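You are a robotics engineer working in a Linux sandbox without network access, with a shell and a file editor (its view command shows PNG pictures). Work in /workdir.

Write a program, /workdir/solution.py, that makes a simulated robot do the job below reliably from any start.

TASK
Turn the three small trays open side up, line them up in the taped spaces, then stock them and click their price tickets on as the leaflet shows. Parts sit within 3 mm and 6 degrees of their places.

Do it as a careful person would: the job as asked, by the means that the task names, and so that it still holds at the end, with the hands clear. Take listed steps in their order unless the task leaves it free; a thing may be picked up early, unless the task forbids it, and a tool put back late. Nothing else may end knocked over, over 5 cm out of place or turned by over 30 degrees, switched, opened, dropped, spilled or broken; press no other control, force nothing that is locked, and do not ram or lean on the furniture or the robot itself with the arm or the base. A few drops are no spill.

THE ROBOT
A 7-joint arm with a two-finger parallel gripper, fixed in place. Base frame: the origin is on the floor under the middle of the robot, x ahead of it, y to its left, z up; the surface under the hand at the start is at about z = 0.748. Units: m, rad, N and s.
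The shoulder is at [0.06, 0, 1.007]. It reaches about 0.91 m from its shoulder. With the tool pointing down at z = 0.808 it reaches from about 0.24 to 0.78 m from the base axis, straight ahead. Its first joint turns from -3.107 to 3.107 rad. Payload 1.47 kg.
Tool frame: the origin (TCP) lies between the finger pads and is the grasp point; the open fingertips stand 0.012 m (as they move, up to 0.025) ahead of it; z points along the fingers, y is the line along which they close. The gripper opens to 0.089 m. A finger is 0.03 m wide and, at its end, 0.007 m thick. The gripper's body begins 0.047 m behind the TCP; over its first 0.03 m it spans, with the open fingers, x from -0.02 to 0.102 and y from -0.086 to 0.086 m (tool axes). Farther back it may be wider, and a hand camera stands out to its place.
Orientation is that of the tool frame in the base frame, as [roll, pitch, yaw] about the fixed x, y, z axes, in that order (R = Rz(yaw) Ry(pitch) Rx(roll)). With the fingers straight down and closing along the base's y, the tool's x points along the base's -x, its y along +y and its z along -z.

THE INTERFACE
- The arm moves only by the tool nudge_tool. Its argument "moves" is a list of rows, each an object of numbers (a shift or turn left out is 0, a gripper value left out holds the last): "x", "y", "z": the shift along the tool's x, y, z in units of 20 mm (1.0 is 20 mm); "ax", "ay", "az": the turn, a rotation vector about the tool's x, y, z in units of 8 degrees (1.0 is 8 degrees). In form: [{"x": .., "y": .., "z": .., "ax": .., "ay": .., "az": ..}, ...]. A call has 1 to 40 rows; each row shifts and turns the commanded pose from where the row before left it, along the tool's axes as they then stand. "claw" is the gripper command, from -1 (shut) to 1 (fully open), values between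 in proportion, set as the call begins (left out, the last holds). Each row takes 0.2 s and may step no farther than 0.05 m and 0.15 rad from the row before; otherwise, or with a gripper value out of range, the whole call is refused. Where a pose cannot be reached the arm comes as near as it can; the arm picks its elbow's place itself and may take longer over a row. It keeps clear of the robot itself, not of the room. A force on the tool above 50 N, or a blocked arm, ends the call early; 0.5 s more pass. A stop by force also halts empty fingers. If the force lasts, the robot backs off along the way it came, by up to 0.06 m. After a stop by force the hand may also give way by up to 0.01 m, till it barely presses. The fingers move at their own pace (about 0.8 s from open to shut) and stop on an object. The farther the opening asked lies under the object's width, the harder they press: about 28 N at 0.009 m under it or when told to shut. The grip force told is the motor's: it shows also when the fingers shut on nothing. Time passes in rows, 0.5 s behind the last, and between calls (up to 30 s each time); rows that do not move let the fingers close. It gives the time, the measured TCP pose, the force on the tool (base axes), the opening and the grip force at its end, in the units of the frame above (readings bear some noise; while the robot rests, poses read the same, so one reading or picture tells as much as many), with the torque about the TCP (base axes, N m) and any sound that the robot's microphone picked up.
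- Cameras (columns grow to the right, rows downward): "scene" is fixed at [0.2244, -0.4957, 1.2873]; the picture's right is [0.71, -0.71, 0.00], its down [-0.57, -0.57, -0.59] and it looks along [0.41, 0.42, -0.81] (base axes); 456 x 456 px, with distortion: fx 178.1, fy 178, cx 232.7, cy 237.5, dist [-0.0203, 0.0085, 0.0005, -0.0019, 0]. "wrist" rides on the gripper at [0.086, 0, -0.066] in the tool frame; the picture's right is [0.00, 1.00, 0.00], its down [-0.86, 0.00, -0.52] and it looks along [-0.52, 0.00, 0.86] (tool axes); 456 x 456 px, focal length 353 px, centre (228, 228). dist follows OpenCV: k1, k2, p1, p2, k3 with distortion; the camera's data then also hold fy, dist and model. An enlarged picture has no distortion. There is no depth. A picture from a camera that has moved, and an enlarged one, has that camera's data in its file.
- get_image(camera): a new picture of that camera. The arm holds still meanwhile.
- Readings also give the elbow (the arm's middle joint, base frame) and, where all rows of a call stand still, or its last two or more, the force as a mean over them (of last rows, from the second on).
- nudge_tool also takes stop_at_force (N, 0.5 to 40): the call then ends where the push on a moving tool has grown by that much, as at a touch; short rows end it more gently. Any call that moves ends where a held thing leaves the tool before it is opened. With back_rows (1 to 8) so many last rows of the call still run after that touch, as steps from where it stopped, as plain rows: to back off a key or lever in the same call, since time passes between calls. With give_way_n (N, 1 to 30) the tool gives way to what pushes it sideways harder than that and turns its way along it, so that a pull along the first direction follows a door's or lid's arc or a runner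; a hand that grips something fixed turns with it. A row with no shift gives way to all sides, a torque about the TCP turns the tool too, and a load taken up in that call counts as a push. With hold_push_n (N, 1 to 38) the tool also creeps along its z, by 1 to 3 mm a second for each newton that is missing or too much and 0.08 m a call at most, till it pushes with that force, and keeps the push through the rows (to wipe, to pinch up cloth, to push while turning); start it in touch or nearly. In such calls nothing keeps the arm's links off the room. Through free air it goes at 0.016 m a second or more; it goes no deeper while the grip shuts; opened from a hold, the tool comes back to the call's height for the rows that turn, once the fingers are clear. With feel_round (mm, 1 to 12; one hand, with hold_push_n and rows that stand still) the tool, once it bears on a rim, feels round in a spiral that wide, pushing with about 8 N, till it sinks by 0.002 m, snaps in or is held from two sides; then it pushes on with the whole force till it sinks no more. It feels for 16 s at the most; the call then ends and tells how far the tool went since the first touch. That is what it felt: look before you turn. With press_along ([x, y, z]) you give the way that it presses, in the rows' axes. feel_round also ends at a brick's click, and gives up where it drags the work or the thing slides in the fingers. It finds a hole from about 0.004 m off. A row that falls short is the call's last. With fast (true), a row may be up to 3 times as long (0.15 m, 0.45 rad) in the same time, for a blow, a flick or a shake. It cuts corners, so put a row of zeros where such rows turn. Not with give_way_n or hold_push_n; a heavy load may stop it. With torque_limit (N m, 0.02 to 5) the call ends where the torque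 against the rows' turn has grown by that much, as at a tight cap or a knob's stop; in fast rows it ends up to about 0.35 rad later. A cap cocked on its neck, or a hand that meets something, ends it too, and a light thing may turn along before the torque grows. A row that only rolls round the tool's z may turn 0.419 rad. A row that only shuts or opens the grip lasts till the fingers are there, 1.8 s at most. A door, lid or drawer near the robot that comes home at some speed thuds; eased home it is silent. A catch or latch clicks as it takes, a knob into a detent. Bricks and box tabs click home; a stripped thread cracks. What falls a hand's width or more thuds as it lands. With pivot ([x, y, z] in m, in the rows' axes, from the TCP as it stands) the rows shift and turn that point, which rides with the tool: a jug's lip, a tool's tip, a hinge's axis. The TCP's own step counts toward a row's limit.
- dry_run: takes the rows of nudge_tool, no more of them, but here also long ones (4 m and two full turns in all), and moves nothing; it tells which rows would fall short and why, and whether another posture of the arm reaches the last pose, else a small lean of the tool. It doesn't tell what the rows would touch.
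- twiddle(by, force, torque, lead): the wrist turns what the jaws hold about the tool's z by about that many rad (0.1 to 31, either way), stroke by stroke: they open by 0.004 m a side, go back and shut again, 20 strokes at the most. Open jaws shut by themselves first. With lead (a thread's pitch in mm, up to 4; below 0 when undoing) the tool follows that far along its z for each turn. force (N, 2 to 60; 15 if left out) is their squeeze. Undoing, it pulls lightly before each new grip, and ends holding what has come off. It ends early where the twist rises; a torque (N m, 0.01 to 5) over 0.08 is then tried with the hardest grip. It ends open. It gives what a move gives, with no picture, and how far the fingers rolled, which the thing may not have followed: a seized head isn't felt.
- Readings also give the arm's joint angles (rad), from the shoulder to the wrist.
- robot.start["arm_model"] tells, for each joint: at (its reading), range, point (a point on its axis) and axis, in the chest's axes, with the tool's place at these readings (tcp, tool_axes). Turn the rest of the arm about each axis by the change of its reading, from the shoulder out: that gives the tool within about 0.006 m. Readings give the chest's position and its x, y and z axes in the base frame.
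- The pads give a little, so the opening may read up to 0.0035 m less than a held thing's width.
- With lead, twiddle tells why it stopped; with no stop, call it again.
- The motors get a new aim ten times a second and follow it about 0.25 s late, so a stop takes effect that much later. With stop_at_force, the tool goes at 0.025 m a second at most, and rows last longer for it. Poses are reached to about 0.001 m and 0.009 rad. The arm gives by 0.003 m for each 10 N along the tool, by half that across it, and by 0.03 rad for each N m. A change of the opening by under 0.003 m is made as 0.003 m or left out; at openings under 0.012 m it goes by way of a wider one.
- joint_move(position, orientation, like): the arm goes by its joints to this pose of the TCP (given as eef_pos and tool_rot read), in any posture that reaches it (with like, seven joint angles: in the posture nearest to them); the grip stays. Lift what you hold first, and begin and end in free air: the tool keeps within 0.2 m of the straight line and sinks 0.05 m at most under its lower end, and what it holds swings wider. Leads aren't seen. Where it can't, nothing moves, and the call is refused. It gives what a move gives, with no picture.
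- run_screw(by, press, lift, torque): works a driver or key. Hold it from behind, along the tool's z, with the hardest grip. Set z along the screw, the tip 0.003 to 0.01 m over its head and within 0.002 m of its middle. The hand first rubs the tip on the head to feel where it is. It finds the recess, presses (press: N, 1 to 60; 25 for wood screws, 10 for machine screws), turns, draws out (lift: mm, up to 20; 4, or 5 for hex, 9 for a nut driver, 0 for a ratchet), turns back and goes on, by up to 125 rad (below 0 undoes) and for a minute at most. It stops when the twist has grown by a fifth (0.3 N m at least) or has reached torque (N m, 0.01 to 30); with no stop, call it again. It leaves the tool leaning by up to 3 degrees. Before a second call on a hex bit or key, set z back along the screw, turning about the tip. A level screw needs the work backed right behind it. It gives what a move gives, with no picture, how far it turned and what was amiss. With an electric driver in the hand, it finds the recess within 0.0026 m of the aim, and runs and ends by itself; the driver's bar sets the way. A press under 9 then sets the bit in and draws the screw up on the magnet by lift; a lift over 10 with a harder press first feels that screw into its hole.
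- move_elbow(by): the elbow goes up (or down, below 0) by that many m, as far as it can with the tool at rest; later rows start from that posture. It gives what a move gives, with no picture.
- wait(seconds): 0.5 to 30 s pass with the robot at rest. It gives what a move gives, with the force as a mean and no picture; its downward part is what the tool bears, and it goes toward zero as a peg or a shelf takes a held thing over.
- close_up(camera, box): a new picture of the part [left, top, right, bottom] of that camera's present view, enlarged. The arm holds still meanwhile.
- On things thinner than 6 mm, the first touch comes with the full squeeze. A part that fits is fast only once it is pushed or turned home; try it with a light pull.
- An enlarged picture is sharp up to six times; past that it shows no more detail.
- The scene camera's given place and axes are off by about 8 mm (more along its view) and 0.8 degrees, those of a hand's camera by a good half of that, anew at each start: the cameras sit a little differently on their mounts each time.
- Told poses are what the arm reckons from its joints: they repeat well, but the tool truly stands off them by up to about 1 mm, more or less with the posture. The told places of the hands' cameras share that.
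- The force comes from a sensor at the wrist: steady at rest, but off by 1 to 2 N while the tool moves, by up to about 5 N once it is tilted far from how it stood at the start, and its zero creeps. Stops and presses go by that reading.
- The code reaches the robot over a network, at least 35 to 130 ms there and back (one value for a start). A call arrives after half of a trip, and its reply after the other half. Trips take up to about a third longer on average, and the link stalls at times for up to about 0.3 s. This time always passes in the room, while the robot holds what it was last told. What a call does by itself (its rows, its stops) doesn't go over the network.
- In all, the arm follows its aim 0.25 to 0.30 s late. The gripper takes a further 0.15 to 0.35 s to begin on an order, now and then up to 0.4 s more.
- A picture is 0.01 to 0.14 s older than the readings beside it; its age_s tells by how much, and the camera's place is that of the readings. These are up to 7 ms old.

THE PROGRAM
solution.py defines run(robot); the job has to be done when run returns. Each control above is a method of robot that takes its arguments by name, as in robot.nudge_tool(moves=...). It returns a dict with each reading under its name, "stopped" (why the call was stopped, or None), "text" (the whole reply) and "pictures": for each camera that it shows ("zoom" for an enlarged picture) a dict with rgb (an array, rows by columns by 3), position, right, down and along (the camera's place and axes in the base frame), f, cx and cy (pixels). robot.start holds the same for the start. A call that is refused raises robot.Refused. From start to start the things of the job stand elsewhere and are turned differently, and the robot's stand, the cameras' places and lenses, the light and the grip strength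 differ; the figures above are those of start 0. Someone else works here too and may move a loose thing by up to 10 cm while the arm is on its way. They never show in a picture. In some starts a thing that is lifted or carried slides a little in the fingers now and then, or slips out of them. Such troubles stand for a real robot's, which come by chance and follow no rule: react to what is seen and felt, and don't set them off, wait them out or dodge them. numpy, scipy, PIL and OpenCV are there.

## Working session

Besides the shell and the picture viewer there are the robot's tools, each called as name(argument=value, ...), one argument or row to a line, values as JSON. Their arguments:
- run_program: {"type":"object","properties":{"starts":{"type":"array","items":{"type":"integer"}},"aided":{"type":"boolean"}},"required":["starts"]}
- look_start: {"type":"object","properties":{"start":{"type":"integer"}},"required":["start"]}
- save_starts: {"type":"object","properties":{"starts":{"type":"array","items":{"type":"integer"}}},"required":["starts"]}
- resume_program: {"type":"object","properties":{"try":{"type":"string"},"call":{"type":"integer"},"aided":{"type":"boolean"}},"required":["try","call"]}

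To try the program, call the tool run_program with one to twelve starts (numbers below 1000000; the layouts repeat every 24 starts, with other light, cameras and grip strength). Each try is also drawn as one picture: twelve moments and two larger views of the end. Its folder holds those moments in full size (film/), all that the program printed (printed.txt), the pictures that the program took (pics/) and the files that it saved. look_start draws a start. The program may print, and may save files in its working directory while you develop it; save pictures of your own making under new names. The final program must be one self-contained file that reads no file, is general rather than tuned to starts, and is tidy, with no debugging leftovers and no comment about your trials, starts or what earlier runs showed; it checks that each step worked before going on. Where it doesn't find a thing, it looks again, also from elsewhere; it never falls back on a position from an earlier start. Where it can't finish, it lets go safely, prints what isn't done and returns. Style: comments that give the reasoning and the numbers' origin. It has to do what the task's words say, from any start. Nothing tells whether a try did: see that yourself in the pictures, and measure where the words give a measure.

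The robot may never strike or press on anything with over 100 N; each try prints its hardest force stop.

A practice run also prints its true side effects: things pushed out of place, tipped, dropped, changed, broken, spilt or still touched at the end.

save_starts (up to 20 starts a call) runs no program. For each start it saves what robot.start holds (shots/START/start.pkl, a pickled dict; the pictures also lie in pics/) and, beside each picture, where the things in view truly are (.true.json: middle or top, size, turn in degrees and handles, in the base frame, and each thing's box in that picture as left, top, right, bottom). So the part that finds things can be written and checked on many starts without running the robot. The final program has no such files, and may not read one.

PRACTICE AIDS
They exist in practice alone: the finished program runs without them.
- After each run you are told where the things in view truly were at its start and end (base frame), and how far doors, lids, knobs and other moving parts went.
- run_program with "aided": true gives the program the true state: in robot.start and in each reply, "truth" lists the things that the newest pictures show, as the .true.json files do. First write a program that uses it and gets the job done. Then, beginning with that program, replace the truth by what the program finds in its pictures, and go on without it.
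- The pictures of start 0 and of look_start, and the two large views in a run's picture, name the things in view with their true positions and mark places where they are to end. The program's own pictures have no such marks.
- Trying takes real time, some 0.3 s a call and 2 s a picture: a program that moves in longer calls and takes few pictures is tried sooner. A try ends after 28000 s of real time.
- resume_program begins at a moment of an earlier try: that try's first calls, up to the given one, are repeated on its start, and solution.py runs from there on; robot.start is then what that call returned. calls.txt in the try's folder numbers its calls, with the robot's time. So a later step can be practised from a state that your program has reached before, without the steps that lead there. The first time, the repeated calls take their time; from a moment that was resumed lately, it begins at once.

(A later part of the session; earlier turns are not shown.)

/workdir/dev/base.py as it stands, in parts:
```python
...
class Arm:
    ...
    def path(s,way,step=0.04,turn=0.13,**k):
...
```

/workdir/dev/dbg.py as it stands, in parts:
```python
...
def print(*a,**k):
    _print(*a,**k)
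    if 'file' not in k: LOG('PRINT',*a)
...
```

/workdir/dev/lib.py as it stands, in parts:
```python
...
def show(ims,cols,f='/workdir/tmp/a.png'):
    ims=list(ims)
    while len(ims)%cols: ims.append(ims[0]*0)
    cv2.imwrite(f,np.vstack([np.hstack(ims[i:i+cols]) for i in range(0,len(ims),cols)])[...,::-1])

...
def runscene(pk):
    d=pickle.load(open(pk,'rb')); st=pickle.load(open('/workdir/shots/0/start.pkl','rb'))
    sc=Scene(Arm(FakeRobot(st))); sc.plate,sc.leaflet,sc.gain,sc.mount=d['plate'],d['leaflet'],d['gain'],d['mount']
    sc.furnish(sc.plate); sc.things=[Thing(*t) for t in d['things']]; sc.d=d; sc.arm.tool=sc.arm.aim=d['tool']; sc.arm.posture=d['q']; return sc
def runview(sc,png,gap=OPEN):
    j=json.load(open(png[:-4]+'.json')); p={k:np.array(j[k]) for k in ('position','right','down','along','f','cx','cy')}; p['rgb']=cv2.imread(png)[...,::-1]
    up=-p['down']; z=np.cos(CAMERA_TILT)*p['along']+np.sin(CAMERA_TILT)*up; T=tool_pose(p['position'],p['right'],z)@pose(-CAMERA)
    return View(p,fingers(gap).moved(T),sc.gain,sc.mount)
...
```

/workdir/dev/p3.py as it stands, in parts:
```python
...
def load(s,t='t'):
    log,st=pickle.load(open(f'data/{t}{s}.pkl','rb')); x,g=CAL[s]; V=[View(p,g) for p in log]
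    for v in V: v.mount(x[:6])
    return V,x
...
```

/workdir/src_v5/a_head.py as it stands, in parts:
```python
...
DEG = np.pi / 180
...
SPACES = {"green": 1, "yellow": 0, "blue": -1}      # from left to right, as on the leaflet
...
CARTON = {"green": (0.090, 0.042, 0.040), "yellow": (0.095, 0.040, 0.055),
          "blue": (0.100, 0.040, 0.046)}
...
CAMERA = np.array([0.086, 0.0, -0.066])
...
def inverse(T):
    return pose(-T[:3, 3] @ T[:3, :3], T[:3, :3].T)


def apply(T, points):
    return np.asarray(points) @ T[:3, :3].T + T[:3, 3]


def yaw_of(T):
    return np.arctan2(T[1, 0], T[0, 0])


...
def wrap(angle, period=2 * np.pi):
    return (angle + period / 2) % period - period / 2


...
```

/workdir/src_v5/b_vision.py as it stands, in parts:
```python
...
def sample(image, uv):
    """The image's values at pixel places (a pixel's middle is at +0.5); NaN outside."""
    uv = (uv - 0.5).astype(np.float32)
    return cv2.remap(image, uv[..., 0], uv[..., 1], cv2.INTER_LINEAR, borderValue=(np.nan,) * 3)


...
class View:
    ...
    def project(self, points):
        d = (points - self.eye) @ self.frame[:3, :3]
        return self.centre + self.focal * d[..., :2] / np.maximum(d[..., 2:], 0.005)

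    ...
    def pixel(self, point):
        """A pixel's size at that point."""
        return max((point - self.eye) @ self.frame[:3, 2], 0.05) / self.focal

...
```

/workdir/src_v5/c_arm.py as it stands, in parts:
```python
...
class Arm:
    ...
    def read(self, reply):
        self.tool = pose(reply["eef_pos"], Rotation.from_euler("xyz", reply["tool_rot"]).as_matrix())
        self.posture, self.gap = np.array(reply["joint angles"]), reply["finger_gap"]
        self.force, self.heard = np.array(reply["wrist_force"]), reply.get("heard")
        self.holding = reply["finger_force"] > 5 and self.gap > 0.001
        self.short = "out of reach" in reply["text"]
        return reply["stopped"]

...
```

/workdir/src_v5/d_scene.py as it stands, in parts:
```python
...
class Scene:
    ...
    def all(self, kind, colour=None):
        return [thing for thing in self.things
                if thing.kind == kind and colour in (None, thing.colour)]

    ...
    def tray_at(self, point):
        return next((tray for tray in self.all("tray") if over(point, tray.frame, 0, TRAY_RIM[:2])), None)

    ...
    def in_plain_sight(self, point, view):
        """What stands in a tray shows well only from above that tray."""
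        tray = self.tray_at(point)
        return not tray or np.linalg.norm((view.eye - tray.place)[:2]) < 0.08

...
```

```bash
cd /workdir && awk '$1>=424 && $1<=445' runs/056_start26/trace.txt | cut -c1-200; sed -n 430,440p runs/056_start26/calls.txt | cut -c1-400
```

```text
424 t609.0 joint [725.6 250.  899.5] F[0.3 0.3 0.5] gap 88.8 0.0 q[ 0.4  0.7  0.   1.3 -0.4  0.9 -0.5] 0 
425 t611.0 joint [726.6 238.4 866.6] F[0.4 0.4 0.8] gap 88.8 0.0 q[ 0.5  1.  -0.   0.8 -0.4  1.3 -1.4] 0 
426 t612.1 nudge [726.5 238.6 866.8] F[0.3 0.6 0.8] gap 65.9 0.1 q[ 0.5  1.  -0.   0.8 -0.4  1.4 -1.4] 1 
428 t613.2 nudge [726.9 239.1 849.4] F[0.5 0.3 0.5] gap 65.9 0.2 q[ 0.5  1.1 -0.   0.8 -0.4  1.3 -1.4] 1 
429 t617.1 nudge [727.1 237.8 780.9] F[0.5 0.5 0.6] gap 65.9 0.1 q[ 0.5  1.1 -0.   0.9 -0.4  1.2 -1.4] 17 
430 t619.0 nudge [727.1 237.7 780.8] F[0.7 0.5 0.6] gap 42.0 22.0 q[ 0.5  1.1 -0.   0.9 -0.4  1.2 -1.4] 1 
431 t620.3 nudge [726.9 238.6 798. ] F[ 0.2  0.4 -1.5] gap 42.0 22.2 q[ 0.5  1.1 -0.   0.9 -0.4  1.2 -1.4] 4 
432 t621.8 nudge [726.9 237.7 857.2] F[0.7 0.3 0.1] gap 35.1 0.1 q[ 0.5  1.  -0.   0.8 -0.4  1.3 -1.4] 5 stopped in row 5: the held thing left the tool; the commande
433 t622.8 wait [727.  237.8 857.6] F[ 0.5 -0.1  0.4] gap 35.1 0.1 q[ 0.5  1.  -0.   0.8 -0.4  1.3 -1.4] 0 
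434 t625.4 nudge [719.7 251.8 933.7] F[0.3 0.3 0.7] gap 35.1 0.1 q[ 0.5  1.2 -0.   0.3 -0.4  1.6 -1.5] 11 
435 t626.4 wait [719.6 251.7 933.9] F[0.4 0.2 0.7] gap 35.1 0.1 q[ 0.5  1.2 -0.   0.3 -0.4  1.6 -1.5] 0 
436 t627.4 nudge [716.9 253.2 941. ] F[0.3 0.4 0.5] gap 35.1 0.0 q[ 0.6  1.1 -0.2  0.5 -0.2  1.6 -1.5] 11 
437 t628.4 wait [717.2 252.8 940.6] F[0.4 0.3 0.6] gap 35.1 0.0 q[ 0.6  1.1 -0.2  0.5 -0.2  1.6 -1.5] 0 
438 t629.4 nudge [713.6 256.2 949. ] F[0.5 0.3 0.9] gap 35.1 0.0 q[ 0.6  1.2 -0.3  0.3 -0.1  1.7 -1.6] 10 
439 t631.0 nudge [713.6 256.  948.7] F[0.4 0.5 1.1] gap 88.3 0.3 q[ 0.6  1.2 -0.3  0.3 -0.1  1.7 -1.6] 1 
440 t632.9 joint [ 734.5  203.2 1075.1] F[-0.1  0.3  0.7] gap 88.3 0.1 q[ 0.2  0.5 -0.   1.3  0.4  1.  -0.8] 0 
442 t635.2 joint [711.9 229.2 978.6] F[0.4 0.3 0.6] gap 88.3 0.1 q[ 0.4  0.5 -0.1  1.4 -0.1  0.9  0.3] 0 
443 t637.2 joint [689.2 268.3 918.8] F[0.  0.3 0.5] gap 88.3 0.0 q[ 0.6  0.6 -0.2  1.5 -0.5  0.8  1.3] 0 
445 t639.2 joint [654.5 337.8 883.2] F[0.1 0.5 0.4] gap 88.3 0.1 q[ 0.9  0.8 -0.3  1.3 -0.9  1.1  1.6] 0 
430 620.3 s nudge_tool
431 621.8 s nudge_tool
432 622.8 s wait
433 625.4 s nudge_tool
434 626.4 s wait
435 627.4 s nudge_tool
436 628.4 s wait
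437 629.4 s nudge_tool
438 631.0 s nudge_tool
439 632.9 s joint_move
440 632.9 s get_image
```

View /workdir/runs/056_start26/film.png

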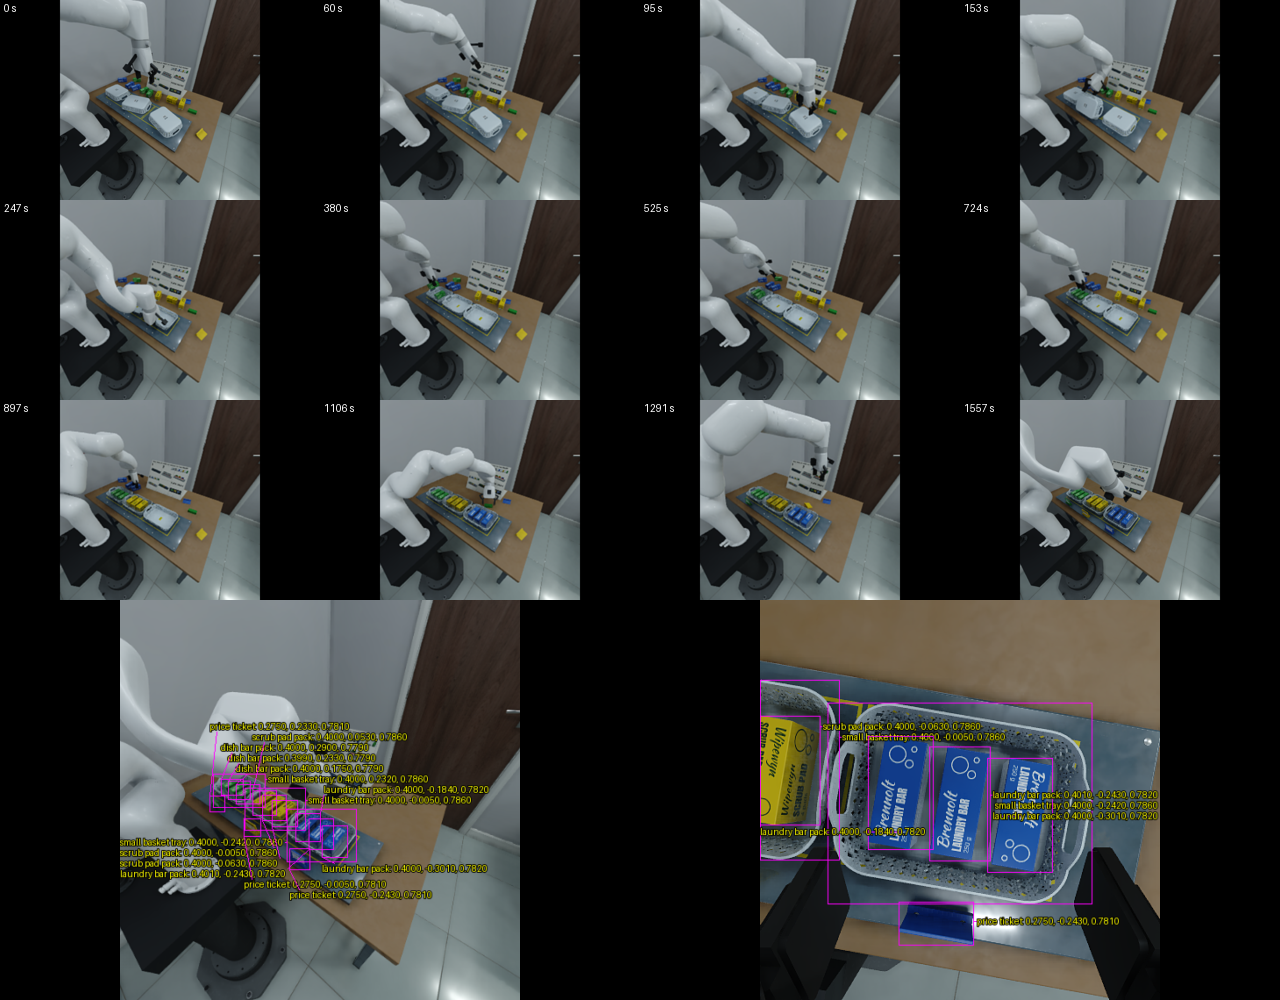

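```bash
cd /workdir && ls data pics old start0 start0/pics shots | head -80; find . -iname "*leaf*" | head -20; cat shots/0/pics/*wrist*.true.json | head -c 3000
```

```text
data:
cal.pkl
cal2.pkl
cal3.pkl
s0.pkl
s1.pkl
s10.pkl
s11.pkl
s12.pkl
s13.pkl
s14.pkl
s15.pkl
s16.pkl
s17.pkl
s18.pkl
s19.pkl
s2.pkl
s3.pkl
s4.pkl
s5.pkl
s6.pkl
s7.pkl
s8.pkl
s9.pkl
t0.pkl
t1.pkl
t10.pkl
t11.pkl
t12.pkl
t13.pkl
t14.pkl
t15.pkl
t16.pkl
t17.pkl
t18.pkl
t19.pkl
t2.pkl
t3.pkl
t4.pkl
t5.pkl
t6.pkl
t7.pkl
t8.pkl
t9.pkl
things.pkl

old:
a_head.py
b_vision.py

pics:

shots:
0
1
10
11
12
13
14
15
16
17
18
19
2
3
4
5
6
7
8
9

start0:
pics

start0/pics:
000_scene.json
000_scene.pngcat: 'shots/0/pics/*wrist*.true.json': No such file or directory
```

```bash
cd /workdir && ls -la start0/pics shots/0 shots/0/pics; cat shots/0/pics/*.true.json | head -c 6000; ls runs | head -20; ls runs/001_start0 runs/001_start0/pics runs/002_start0/pics | head -80
```

```text
shots/0:
total 1236
drwxr-xr-x  3 agent agent    4096 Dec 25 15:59 .
drwxr-xr-x 22 agent agent    4096 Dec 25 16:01 ..
drwxr-xr-x  2 agent agent    4096 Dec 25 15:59 pics
-rw-r--r--  1 agent agent 1250425 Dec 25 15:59 start.pkl

shots/0/pics:
total 628
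drwxr-xr-x 2 agent agent   4096 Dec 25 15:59 .
drwxr-xr-x 3 agent agent   4096 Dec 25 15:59 ..
-rw-r--r-- 1 agent agent    278 Jan  1  1970 000_scene.json
-rw-r--r-- 1 agent agent 314321 Jan  1  1970 000_scene.png
-rw-r--r-- 1 agent agent    195 Jan  1  1970 000_wrist.json
-rw-r--r-- 1 agent agent 307887 Jan  1  1970 000_wrist.png

start0/pics:
total 592
drwxr-xr-x 2 agent agent   4096 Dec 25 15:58 .
drwxr-xr-x 3 agent agent   4096 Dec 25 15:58 ..
-rw-r--r-- 1 agent agent    278 Jan  1  1970 000_scene.json
-rw-r--r-- 1 agent agent 296789 Jan  1  1970 000_scene.png
-rw-r--r-- 1 agent agent    195 Jan  1  1970 000_wrist.json
-rw-r--r-- 1 agent agent 289198 Jan  1  1970 000_wrist.png
001_start0
003_start0
004_start0
005_start0
006_start0
007_start0
008_start0
009_start0
010_start0
011_start0
012_start0
014_start0
015_start1
015_start10
015_start2
015_start3
015_start4
015_start5
015_start6
015_start7
runs/001_start0:
pics

runs/001_start0/pics:
000_scene.json
000_scene.png
000_wrist.json
000_wrist.pngcat: 'shots/0/pics/*.true.json': No such file or directory
ls: cannot access 'runs/002_start0/pics': No such file or directory
```

```bash
cd /workdir && for d in runs/00*_start0 runs/01[0-4]_start0; do echo $d $(ls $d | head -8) $(ls $d/pics 2>/dev/null| wc -l); done; ls tmp | head -150 | tr '\n' ' '; df -h /workdir | tail -1; du -sh runs
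```

```text
runs/001_start0 pics 4
runs/003_start0 calls.txt film film.png pics printed.txt solution.py 12
runs/004_start0 calls.txt film film.png pics printed.txt solution.py 14
runs/005_start0 calls.txt film film.png pics printed.txt solution.py 28
runs/006_start0 calls.txt film film.png pics printed.txt solution.py 20
runs/007_start0 calls.txt film film.png pics printed.txt solution.py 62
runs/008_start0 calls.txt film film.png pics printed.txt solution.py 16
runs/009_start0 calls.txt film film.png pics printed.txt solution.py 24
runs/010_start0 calls.txt film film.png pics printed.txt solution.py 22
runs/011_start0 calls.txt film film.png pics printed.txt solution.py 22
runs/012_start0 calls.txt film film.png pics printed.txt solution.py 28
runs/014_start0 calls.txt film film.png log.pkl pics printed.txt solution.py 16
a.png a0.png a1.png a2.png a30.png a48.png b.png cal0.npy e.py e1.py e2.py e3.py e4.py k0.py k1.py k10.py k2.py k2.txt k3.py k30.txt k4.py k48.txt k5.py k6.py k7.py k7src.pkl k7src_v4.pkl k8.py k9.py o1.txt o2.txt pic.py q.py saved.py t1.py t2.py t3.py t4.py /dev/vda        252G  8.7G   73G  11% /
6.8G	runs
```

```bash
cd /workdir && ls runs/003_start0/pics runs/004_start0/pics runs/005_start0/pics; cat dev/mont.py; python dev/mont.py 4 400 runs/003_start0/pics/*.png runs/004_start0/pics/*.png
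```

```text
runs/003_start0/pics:
000_scene.json
000_scene.png
000_wrist.json
000_wrist.png
001_zoom.json
001_zoom.png
002_zoom.json
002_zoom.png
003_zoom.json
003_zoom.png
004_zoom.json
004_zoom.png

runs/004_start0/pics:
000_scene.json
000_scene.png
000_wrist.json
000_wrist.png
002_wrist.json
002_wrist.png
004_wrist.json
004_wrist.png
007_wrist.json
007_wrist.png
009_wrist.json
009_wrist.png
011_wrist.json
011_wrist.png

runs/005_start0/pics:
000_scene.json
000_scene.png
000_wrist.json
000_wrist.png
002_wrist.json
002_wrist.png
003_zoom.json
003_zoom.png
004_zoom.json
004_zoom.png
005_zoom.json
005_zoom.png
006_zoom.json
006_zoom.png
007_zoom.json
007_zoom.png
008_zoom.json
008_zoom.png
011_wrist.json
011_wrist.png
013_wrist.json
013_wrist.png
016_wrist.json
016_wrist.png
018_wrist.json
018_wrist.png
020_wrist.json
020_wrist.png
import sys,glob
from PIL import Image, ImageDraw
def mont(fs,out,cols=3,size=600):
    rows=(len(fs)+cols-1)//cols
    im=Image.new('RGB',(cols*size,rows*size))
    for i,f in enumerate(fs):
        a=Image.open(f).convert('RGB'); s=size/max(a.size); a=a.resize((int(a.size[0]*s),int(a.size[1]*s)),Image.LANCZOS)
        ImageDraw.Draw(a).text((4,4),f.split('/')[-1],fill='red')
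        im.paste(a,((i%cols)*size,(i//cols)*size))
    im.save(out)
if __name__=='__main__':
    mont(sys.argv[3:],'tmp/a.png',int(sys.argv[1]),int(sys.argv[2]))
```

View /workdir/tmp/a.png

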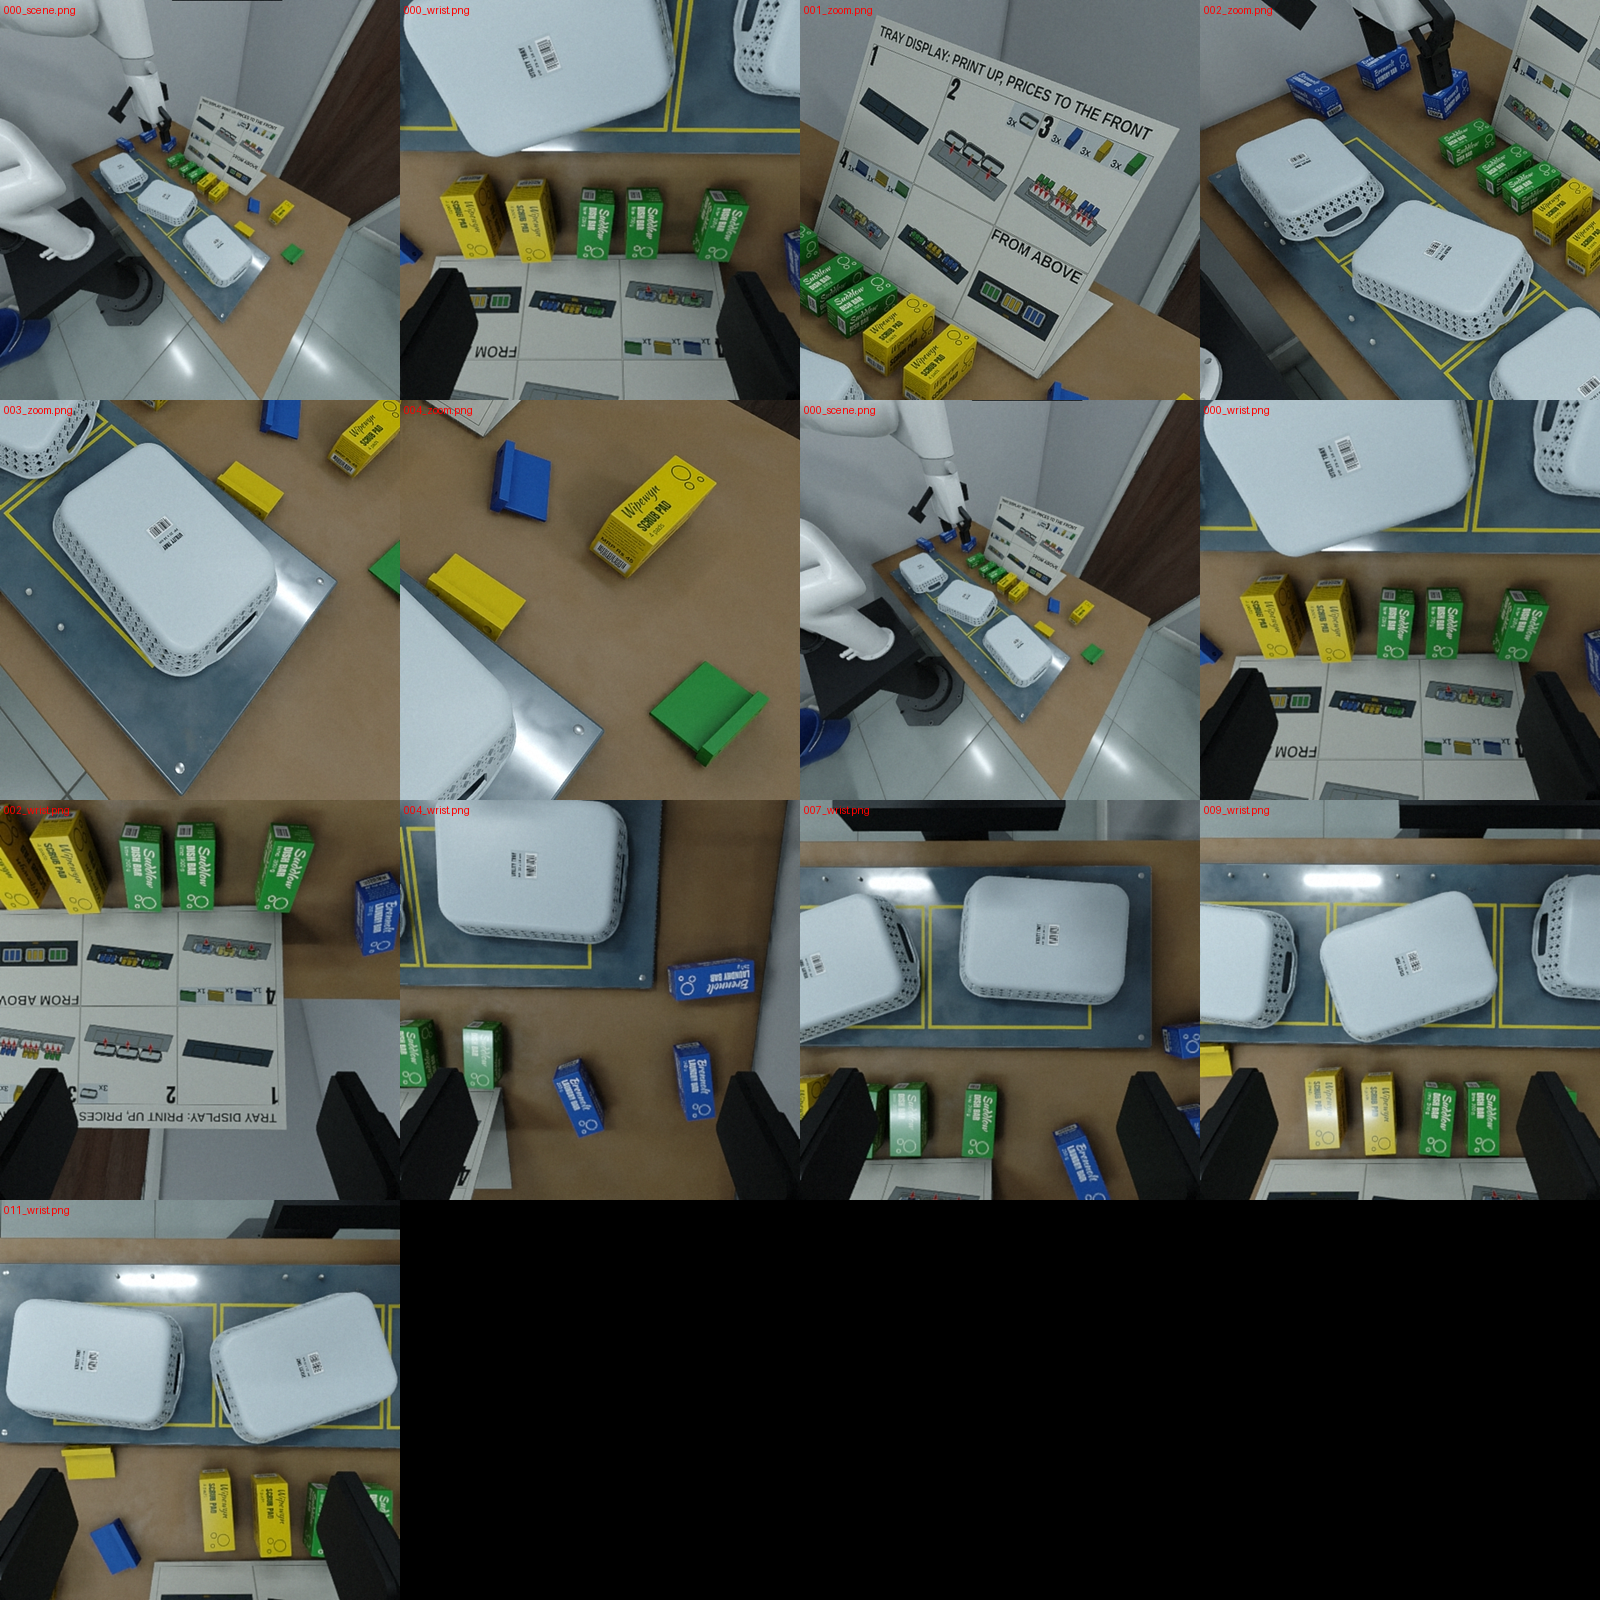

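```bash
cd /workdir && python dev/mont.py 3 480 runs/005_start0/pics/00[3-8]_zoom.png
```

```text
(no output)
```

View /workdir/tmp/a.png

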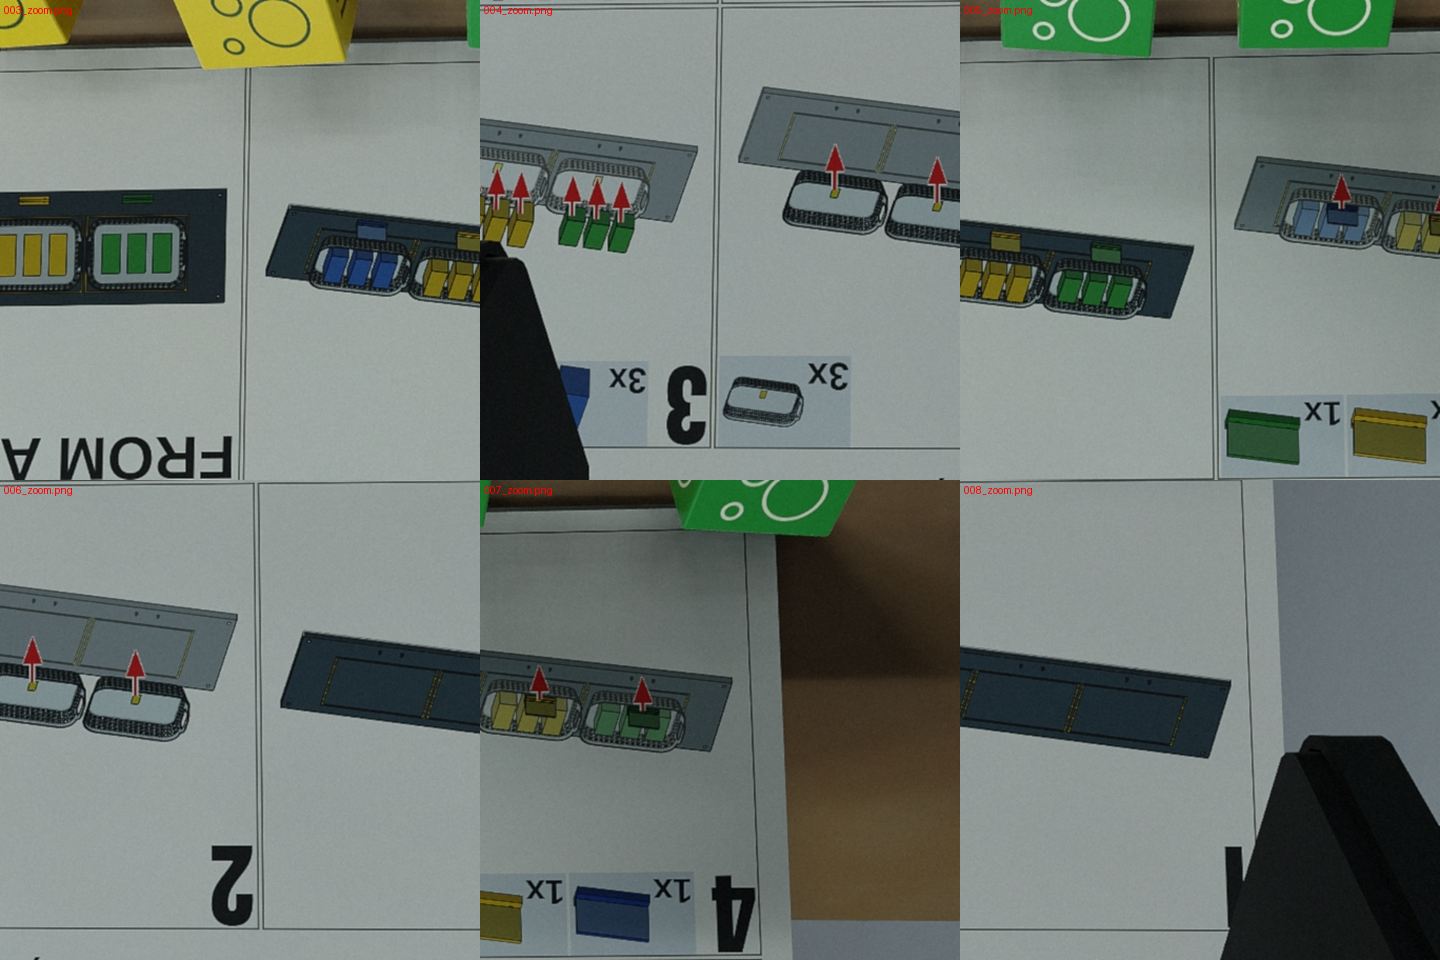

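```bash
cd /workdir && cat dev/lib.py dev/ed.py; ls runs/056_start24 | head -20; ls runs/056_start24/pics | head; ls runs/056_start24/pics | wc -l; ls runs/056_start24/n*.pkl | wc -l; cat runs/056_start24/pics/$(ls runs/056_start24/pics | grep json | tail -1)
```

```text
import glob,pickle,time,sys
for f in sorted(glob.glob('/workdir/src/*.py')): exec(compile(open(f).read(),f,'exec'))
np.set_printoptions(precision=2,suppress=True,linewidth=200)
CAL=pickle.load(open('/workdir/data/cal.pkl','rb'))
def loadv(s,t='t',cal=True):
    log,st=pickle.load(open(f'/workdir/data/{t}{s}.pkl','rb')); x,g=CAL[s]; V=[]
    if not cal: g=white_balance(log[1:4])
    for p in log: V.append(View(p,fingers(OPEN).moved(pose(p['p'],p['R'])),g,x[:6]*cal))
    return V,flat(x[6],x[7],x[9],x[8]),st
def overlay(v,things,k=2):
    im=cv2.resize(np.clip(v.rgb*(0.5+0.5*v.clear[...,None]),0,255).astype('u1'),None,fx=k,fy=k,interpolation=cv2.INTER_CUBIC)
    for t in things:
        if v.pixel(t.place)<=0.05/v.focal: continue
        for u in v.project(t.outline(v)[0])*k: cv2.circle(im,(int(u[0]),int(u[1])),1,(255,0,0),-1)
        u=v.project(t.place)*k; cv2.putText(im,f'{t.kind[0]}{t.state[0]}{t.quality:.2f}',(int(u[0])-25,int(u[1])),0,.5,(255,0,255),2)
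        if t.state=='lying': cv2.line(im,tuple(map(int,u)),tuple(map(int,v.project(t.place+0.03*t.frame[:3,0])*k)),(0,0,0),2)
    return im
def show(ims,cols,f='/workdir/tmp/a.png'):
    ims=list(ims)
    while len(ims)%cols: ims.append(ims[0]*0)
    cv2.imwrite(f,np.vstack([np.hstack(ims[i:i+cols]) for i in range(0,len(ims),cols)])[...,::-1])

class FakeRobot:
    class Refused(Exception): pass
    def __init__(s,st): s.start=st
def offline(s):
    V,pl,st=loadv(s); p2,m,L=pickle.load(open('/workdir/data/cal2.pkl','rb'))[s]
    sc=Scene(Arm(FakeRobot(st))); sc.plate=p2; sc.leaflet=L; sc.mount=m; sc.furnish(p2)
    for v in V: v.remount(m)
    return sc,V
def pack(T): return [(t.kind,t.colour,t.state,t.frame,t.quality) for t in T]
def loaded(s):
    sc,V=offline(s); sc.things=[Thing(*t) for t in pickle.load(open('/workdir/data/things.pkl','rb'))[s]]; return sc
import json,os

def runscene(pk):
    d=pickle.load(open(pk,'rb')); st=pickle.load(open('/workdir/shots/0/start.pkl','rb'))
    sc=Scene(Arm(FakeRobot(st))); sc.plate,sc.leaflet,sc.gain,sc.mount=d['plate'],d['leaflet'],d['gain'],d['mount']
    sc.furnish(sc.plate); sc.things=[Thing(*t) for t in d['things']]; sc.d=d; sc.arm.tool=sc.arm.aim=d['tool']; sc.arm.posture=d['q']; return sc
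def runview(sc,png,gap=OPEN):
    j=json.load(open(png[:-4]+'.json')); p={k:np.array(j[k]) for k in ('position','right','down','along','f','cx','cy')}; p['rgb']=cv2.imread(png)[...,::-1]
    up=-p['down']; z=np.cos(CAMERA_TILT)*p['along']+np.sin(CAMERA_TILT)*up; T=tool_pose(p['position'],p['right'],z)@pose(-CAMERA)
    return View(p,fingers(gap).moved(T),sc.gain,sc.mount)
import glob,json
def picof(pk):
    """the wrist picture that belongs to a notice pickle"""
    d=pickle.load(open(pk,'rb')); eye=apply(d['tool'],CAMERA); run=os.path.dirname(pk); n=int(pk[-8:-4])
    fs=sorted(glob.glob(run+'/pics/*_wrist.json'),key=lambda f:int(os.path.basename(f).split('_')[0]))[1:]
    ns=[int(l.split()[0]) for l in open(run+'/calls.txt') if 'get_image' in l][-len(fs):]
    c=[(np.linalg.norm(np.array(json.load(open(f))['position'])-eye),f,k) for f,k in zip(fs,ns)]
    c=[(abs(k-n),f) for e,f,k in c if e<min(x[0] for x in c)+1e-3]
    return min(c)[1][:-5]+'.png'
def LOG(*a): pass
def SHOW(*a): pass
def KEEP(*a): pass
def DBG(*a): pass
def sub(p,*pairs):
    p='/workdir/src/'+p if '/' not in p else p
    s=open(p).read()
    for a,b in zip(pairs[::2],pairs[1::2]):
        assert s.count(a)==1,(p,a,s.count(a))
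        s=s.replace(a,b)
    open(p,'w').write(s)
def cut(p,a,b,new):
    p='/workdir/src/'+p if '/' not in p else p
    s=open(p).read(); i=s.index(a); j=s.index(b,i) if b else len(s)
    open(p,'w').write(s[:i]+new+s[j:])
calls.txt
film
film.png
log.txt
n0033.jpg
n0033.pkl
n0035.jpg
n0035.pkl
n0037.jpg
n0037.pkl
n0039.jpg
n0039.pkl
n0041.jpg
n0041.pkl
n0043.jpg
n0043.pkl
n0046.jpg
n0046.pkl
n0057.jpg
n0057.pkl
000_scene.json
000_scene.png
000_wrist.json
000_wrist.png
005_wrist.json
005_wrist.png
007_wrist.json
007_wrist.png
009_wrist.json
009_wrist.png
264
63
{"position": [0.41, -0.3456, 1.0858], "right": [-0.9393, -0.3432, -0.0038], "down": [-0.3432, 0.9393, -0.0001], "along": [0.0036, 0.0012, -1.0], "f": 352.8, "cx": 228.0, "cy": 228.0, "age_s": 0.033}
```

```bash
cd /workdir && cat > tmp/p1.py <<'E'
exec(open('dev/lib.py').read())
out=[]
for run in sorted(glob.glob('runs/056_start*')):
    js=sorted(glob.glob(run+'/pics/*_wrist.json'),key=lambda f:int(os.path.basename(f).split('_')[0]))[1:]
    P=np.array([json.load(open(f))['position'] for f in js])
    ns=np.array([int(l.split()[0]) for l in open(run+'/calls.txt') if 'get_image' in l][-len(js):])
    for pk in sorted(glob.glob(run+'/n*.pkl')):
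        sc=runscene(pk); n=int(pk[-8:-4]); e=np.linalg.norm(P-apply(sc.d['tool'],CAMERA),axis=1)
        i=np.argmin(np.where(e<e.min()+1e-3,np.abs(ns-n),1e9)); v=runview(sc,js[i][:-5]+'.png')
        for c in sc.all('carton'):
            if c.state!='up' or v.pixel(c.place)>0.00105 or not sc.in_plain_sight(c.place,v): continue
            L,W,H=CARTON[c.colour]
            g=np.stack(np.meshgrid(np.linspace(-.5,.5,96)*L,np.linspace(-.5,.5,40)*W,H),-1)[:,:,0]
            pts=apply(c.frame,g); im=sample(v.rgb,v.project(pts)); ok=sample(v.clear,v.project(pts))
            if np.isfinite(im).all() and (ok>0.5).all() and c.quality>0.7:
                out.append((run[-2:],n,c.colour,yaw_of(c.frame),apply(inverse(sc.plate),c.place),im,sc.tray_at(c.place) is not None))
pickle.dump(out,open('tmp/tops.pkl','wb')); print(len(out))
E
python tmp/p1.py && python - <<'E'
exec(open('/workdir/dev/lib.py').read())
out=pickle.load(open('/workdir/tmp/tops.pkl','rb')); rng=np.random.default_rng(0)
show([np.uint8(np.clip(np.pad(out[i][5],((2,2),(2,2),(0,0))),0,255)) for i in rng.choice(len(out),14*20,replace=False)],14)
E
```

```text
656
```

View /workdir/tmp/a.png

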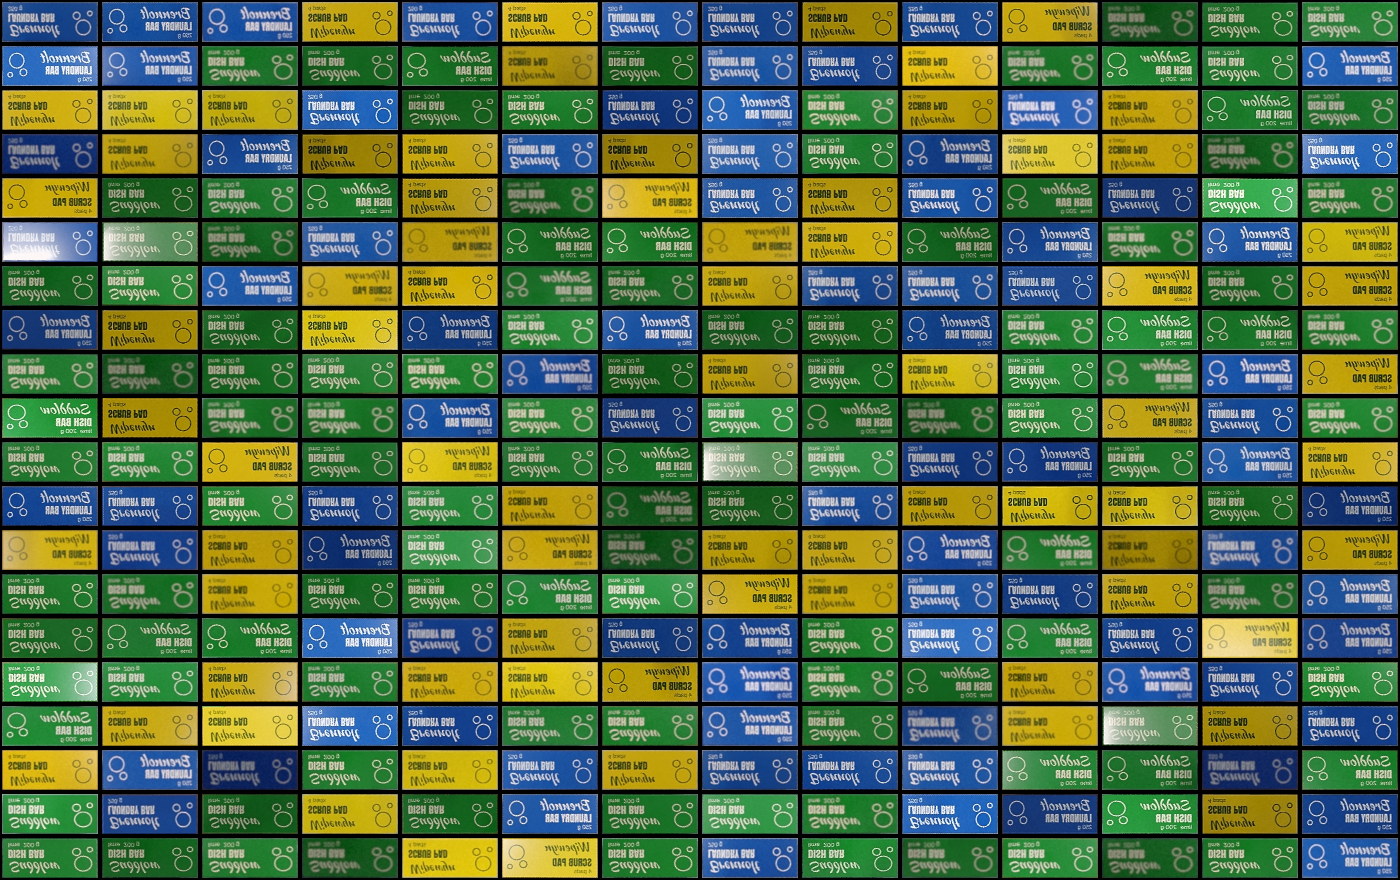

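```bash
cd /workdir && python - <<'E'
exec(open('/workdir/dev/lib.py').read())
out=pickle.load(open('/workdir/tmp/tops.pkl','rb'))
xs=np.linspace(-.5,.5,96)
for lo,hi in ((0.12,0.2),(0.14,0.22),(0.10,0.24)):
  for col in SPACES:
    S=[]
    for o in out:
        if o[2]!=col: continue
        im=o[5][5:-5,:,0]
        e=np.abs(np.diff(im,axis=0)).mean(0)
        a,b=e[(xs>lo)&(xs<hi)].mean(),e[(xs<-lo)&(xs>-hi)].mean()
        S.append((b-a)/(a+b))
    S=np.array(S); print(lo,hi,col,len(S),np.percentile(np.abs(S),[0,1,5,50,100]))
# profile
for col in SPACES:
    P=[]
    for o in out:
        if o[2]!=col: continue
        e=np.abs(np.diff(o[5][5:-5,:,0],axis=0)).mean(0); e/=e.mean()
        if e[(xs>.12)&(xs<.2)].mean()>e[(xs<-.12)&(xs>-.2)].mean(): e=e[::-1]
        P.append(e)
    print(col,np.mean(P,0)[::2].round(1))
# first sightings outside trays
import collections
seen=collections.OrderedDict()
for o in out:
    if o[6]: continue
    e=np.abs(np.diff(o[5][5:-5,:,0],axis=0)).mean(0); a,b=e[(xs>.12)&(xs<.2)].mean(),e[(xs<-.12)&(xs>-.2)].mean()
    k=(o[0],o[2],round(o[4][0]/.03),round(o[4][1]/.03))
    seen.setdefault(k,round(wrap(o[3]+np.pi*(a>b))/DEG))
for r in sorted({k[0] for k in seen}): print(r,[v for k,v in seen.items() if k[0]==r])
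E
```

```text
0.12 0.2 green 259 [0.73 0.75 0.78 0.9  0.95]
0.12 0.2 yellow 186 [0.58 0.6  0.63 0.83 0.91]
0.12 0.2 blue 211 [0.59 0.75 0.79 0.89 0.94]
0.14 0.22 green 259 [0.74 0.75 0.77 0.91 0.95]
0.14 0.22 yellow 186 [0.59 0.6  0.63 0.84 0.91]
0.14 0.22 blue 211 [0.6  0.75 0.79 0.89 0.94]
0.1 0.24 green 259 [0.64 0.66 0.68 0.83 0.89]
0.1 0.24 yellow 186 [0.59 0.61 0.63 0.82 0.89]
0.1 0.24 blue 211 [0.55 0.69 0.74 0.84 0.91]
green [0.2 0.1 0.1 0.7 1.5 2.  2.3 2.5 2.2 1.2 1.3 1.6 0.9 1.1 1.9 1.4 1.2 1.9 1.3 1.1 1.3 1.1 1.  0.6 0.5 0.7 0.6 0.6 0.6 0.2 0.1 0.1 0.1 0.1 0.1 0.5 1.3 1.8 1.7 1.4 1.  1.  1.3 1.8 1.7 0.8 0.1 0.2]
yellow [0.4 0.1 0.1 1.1 1.9 1.3 1.7 2.  1.6 1.6 1.8 1.8 1.4 2.  1.5 0.9 1.1 1.7 1.3 1.6 1.4 2.1 1.5 0.6 0.8 0.7 0.7 0.1 0.1 0.1 0.1 0.1 0.1 0.1 0.1 0.4 1.  1.6 1.7 1.3 0.9 0.9 0.9 1.7 1.4 0.5 0.1 0.2]
blue [0.2 0.1 0.1 0.8 1.6 2.  2.2 2.1 1.4 1.4 1.1 1.1 1.3 1.5 1.  1.5 1.1 1.4 1.  0.8 1.4 1.2 1.3 1.7 1.  1.4 1.  0.8 0.8 0.1 0.1 0.1 0.1 0.1 0.1 0.3 1.  1.6 1.8 1.3 1.  1.1 1.1 1.8 1.5 0.5 0.1 0.2]
24 [21, -4, 1, -5, 5, 4, -5, 10, -82]
25 [85, -158, -2, -148, 3, 1, 5, 161, -133]
26 [-12, 19, 125, 121, 121, 4, 115, -18, 115, 115, 20, -168, 96, -48, -54]
27 [0, 1, 179, 6, 1, -9, 3, 179, 50, -4]
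28 [-87, -5, 25, 6, 0, 75, -99, 33, 2, 158, 156]
29 [13, 2, -4, -7, -8, -2, 97, 92, -157]
30 [5, -11, -10, 5, 19, -9, -2, -1, 3, -4]
31 [9, -2, -3, -2, -17, -4, 0, -15, -16, 177, -84]
32 [-12, -1, -2, -1, -3, -1, 1, 1, 58, 59]
33 [-14, -5, -13, -13, 3, -12, -9, -78, 178, 82]
34 [-14, -1, 16, -1, 89, 4, -93, 17, -156]
35 [0, 0, 6, 15, 12, 3, 7, -26, -173]
```

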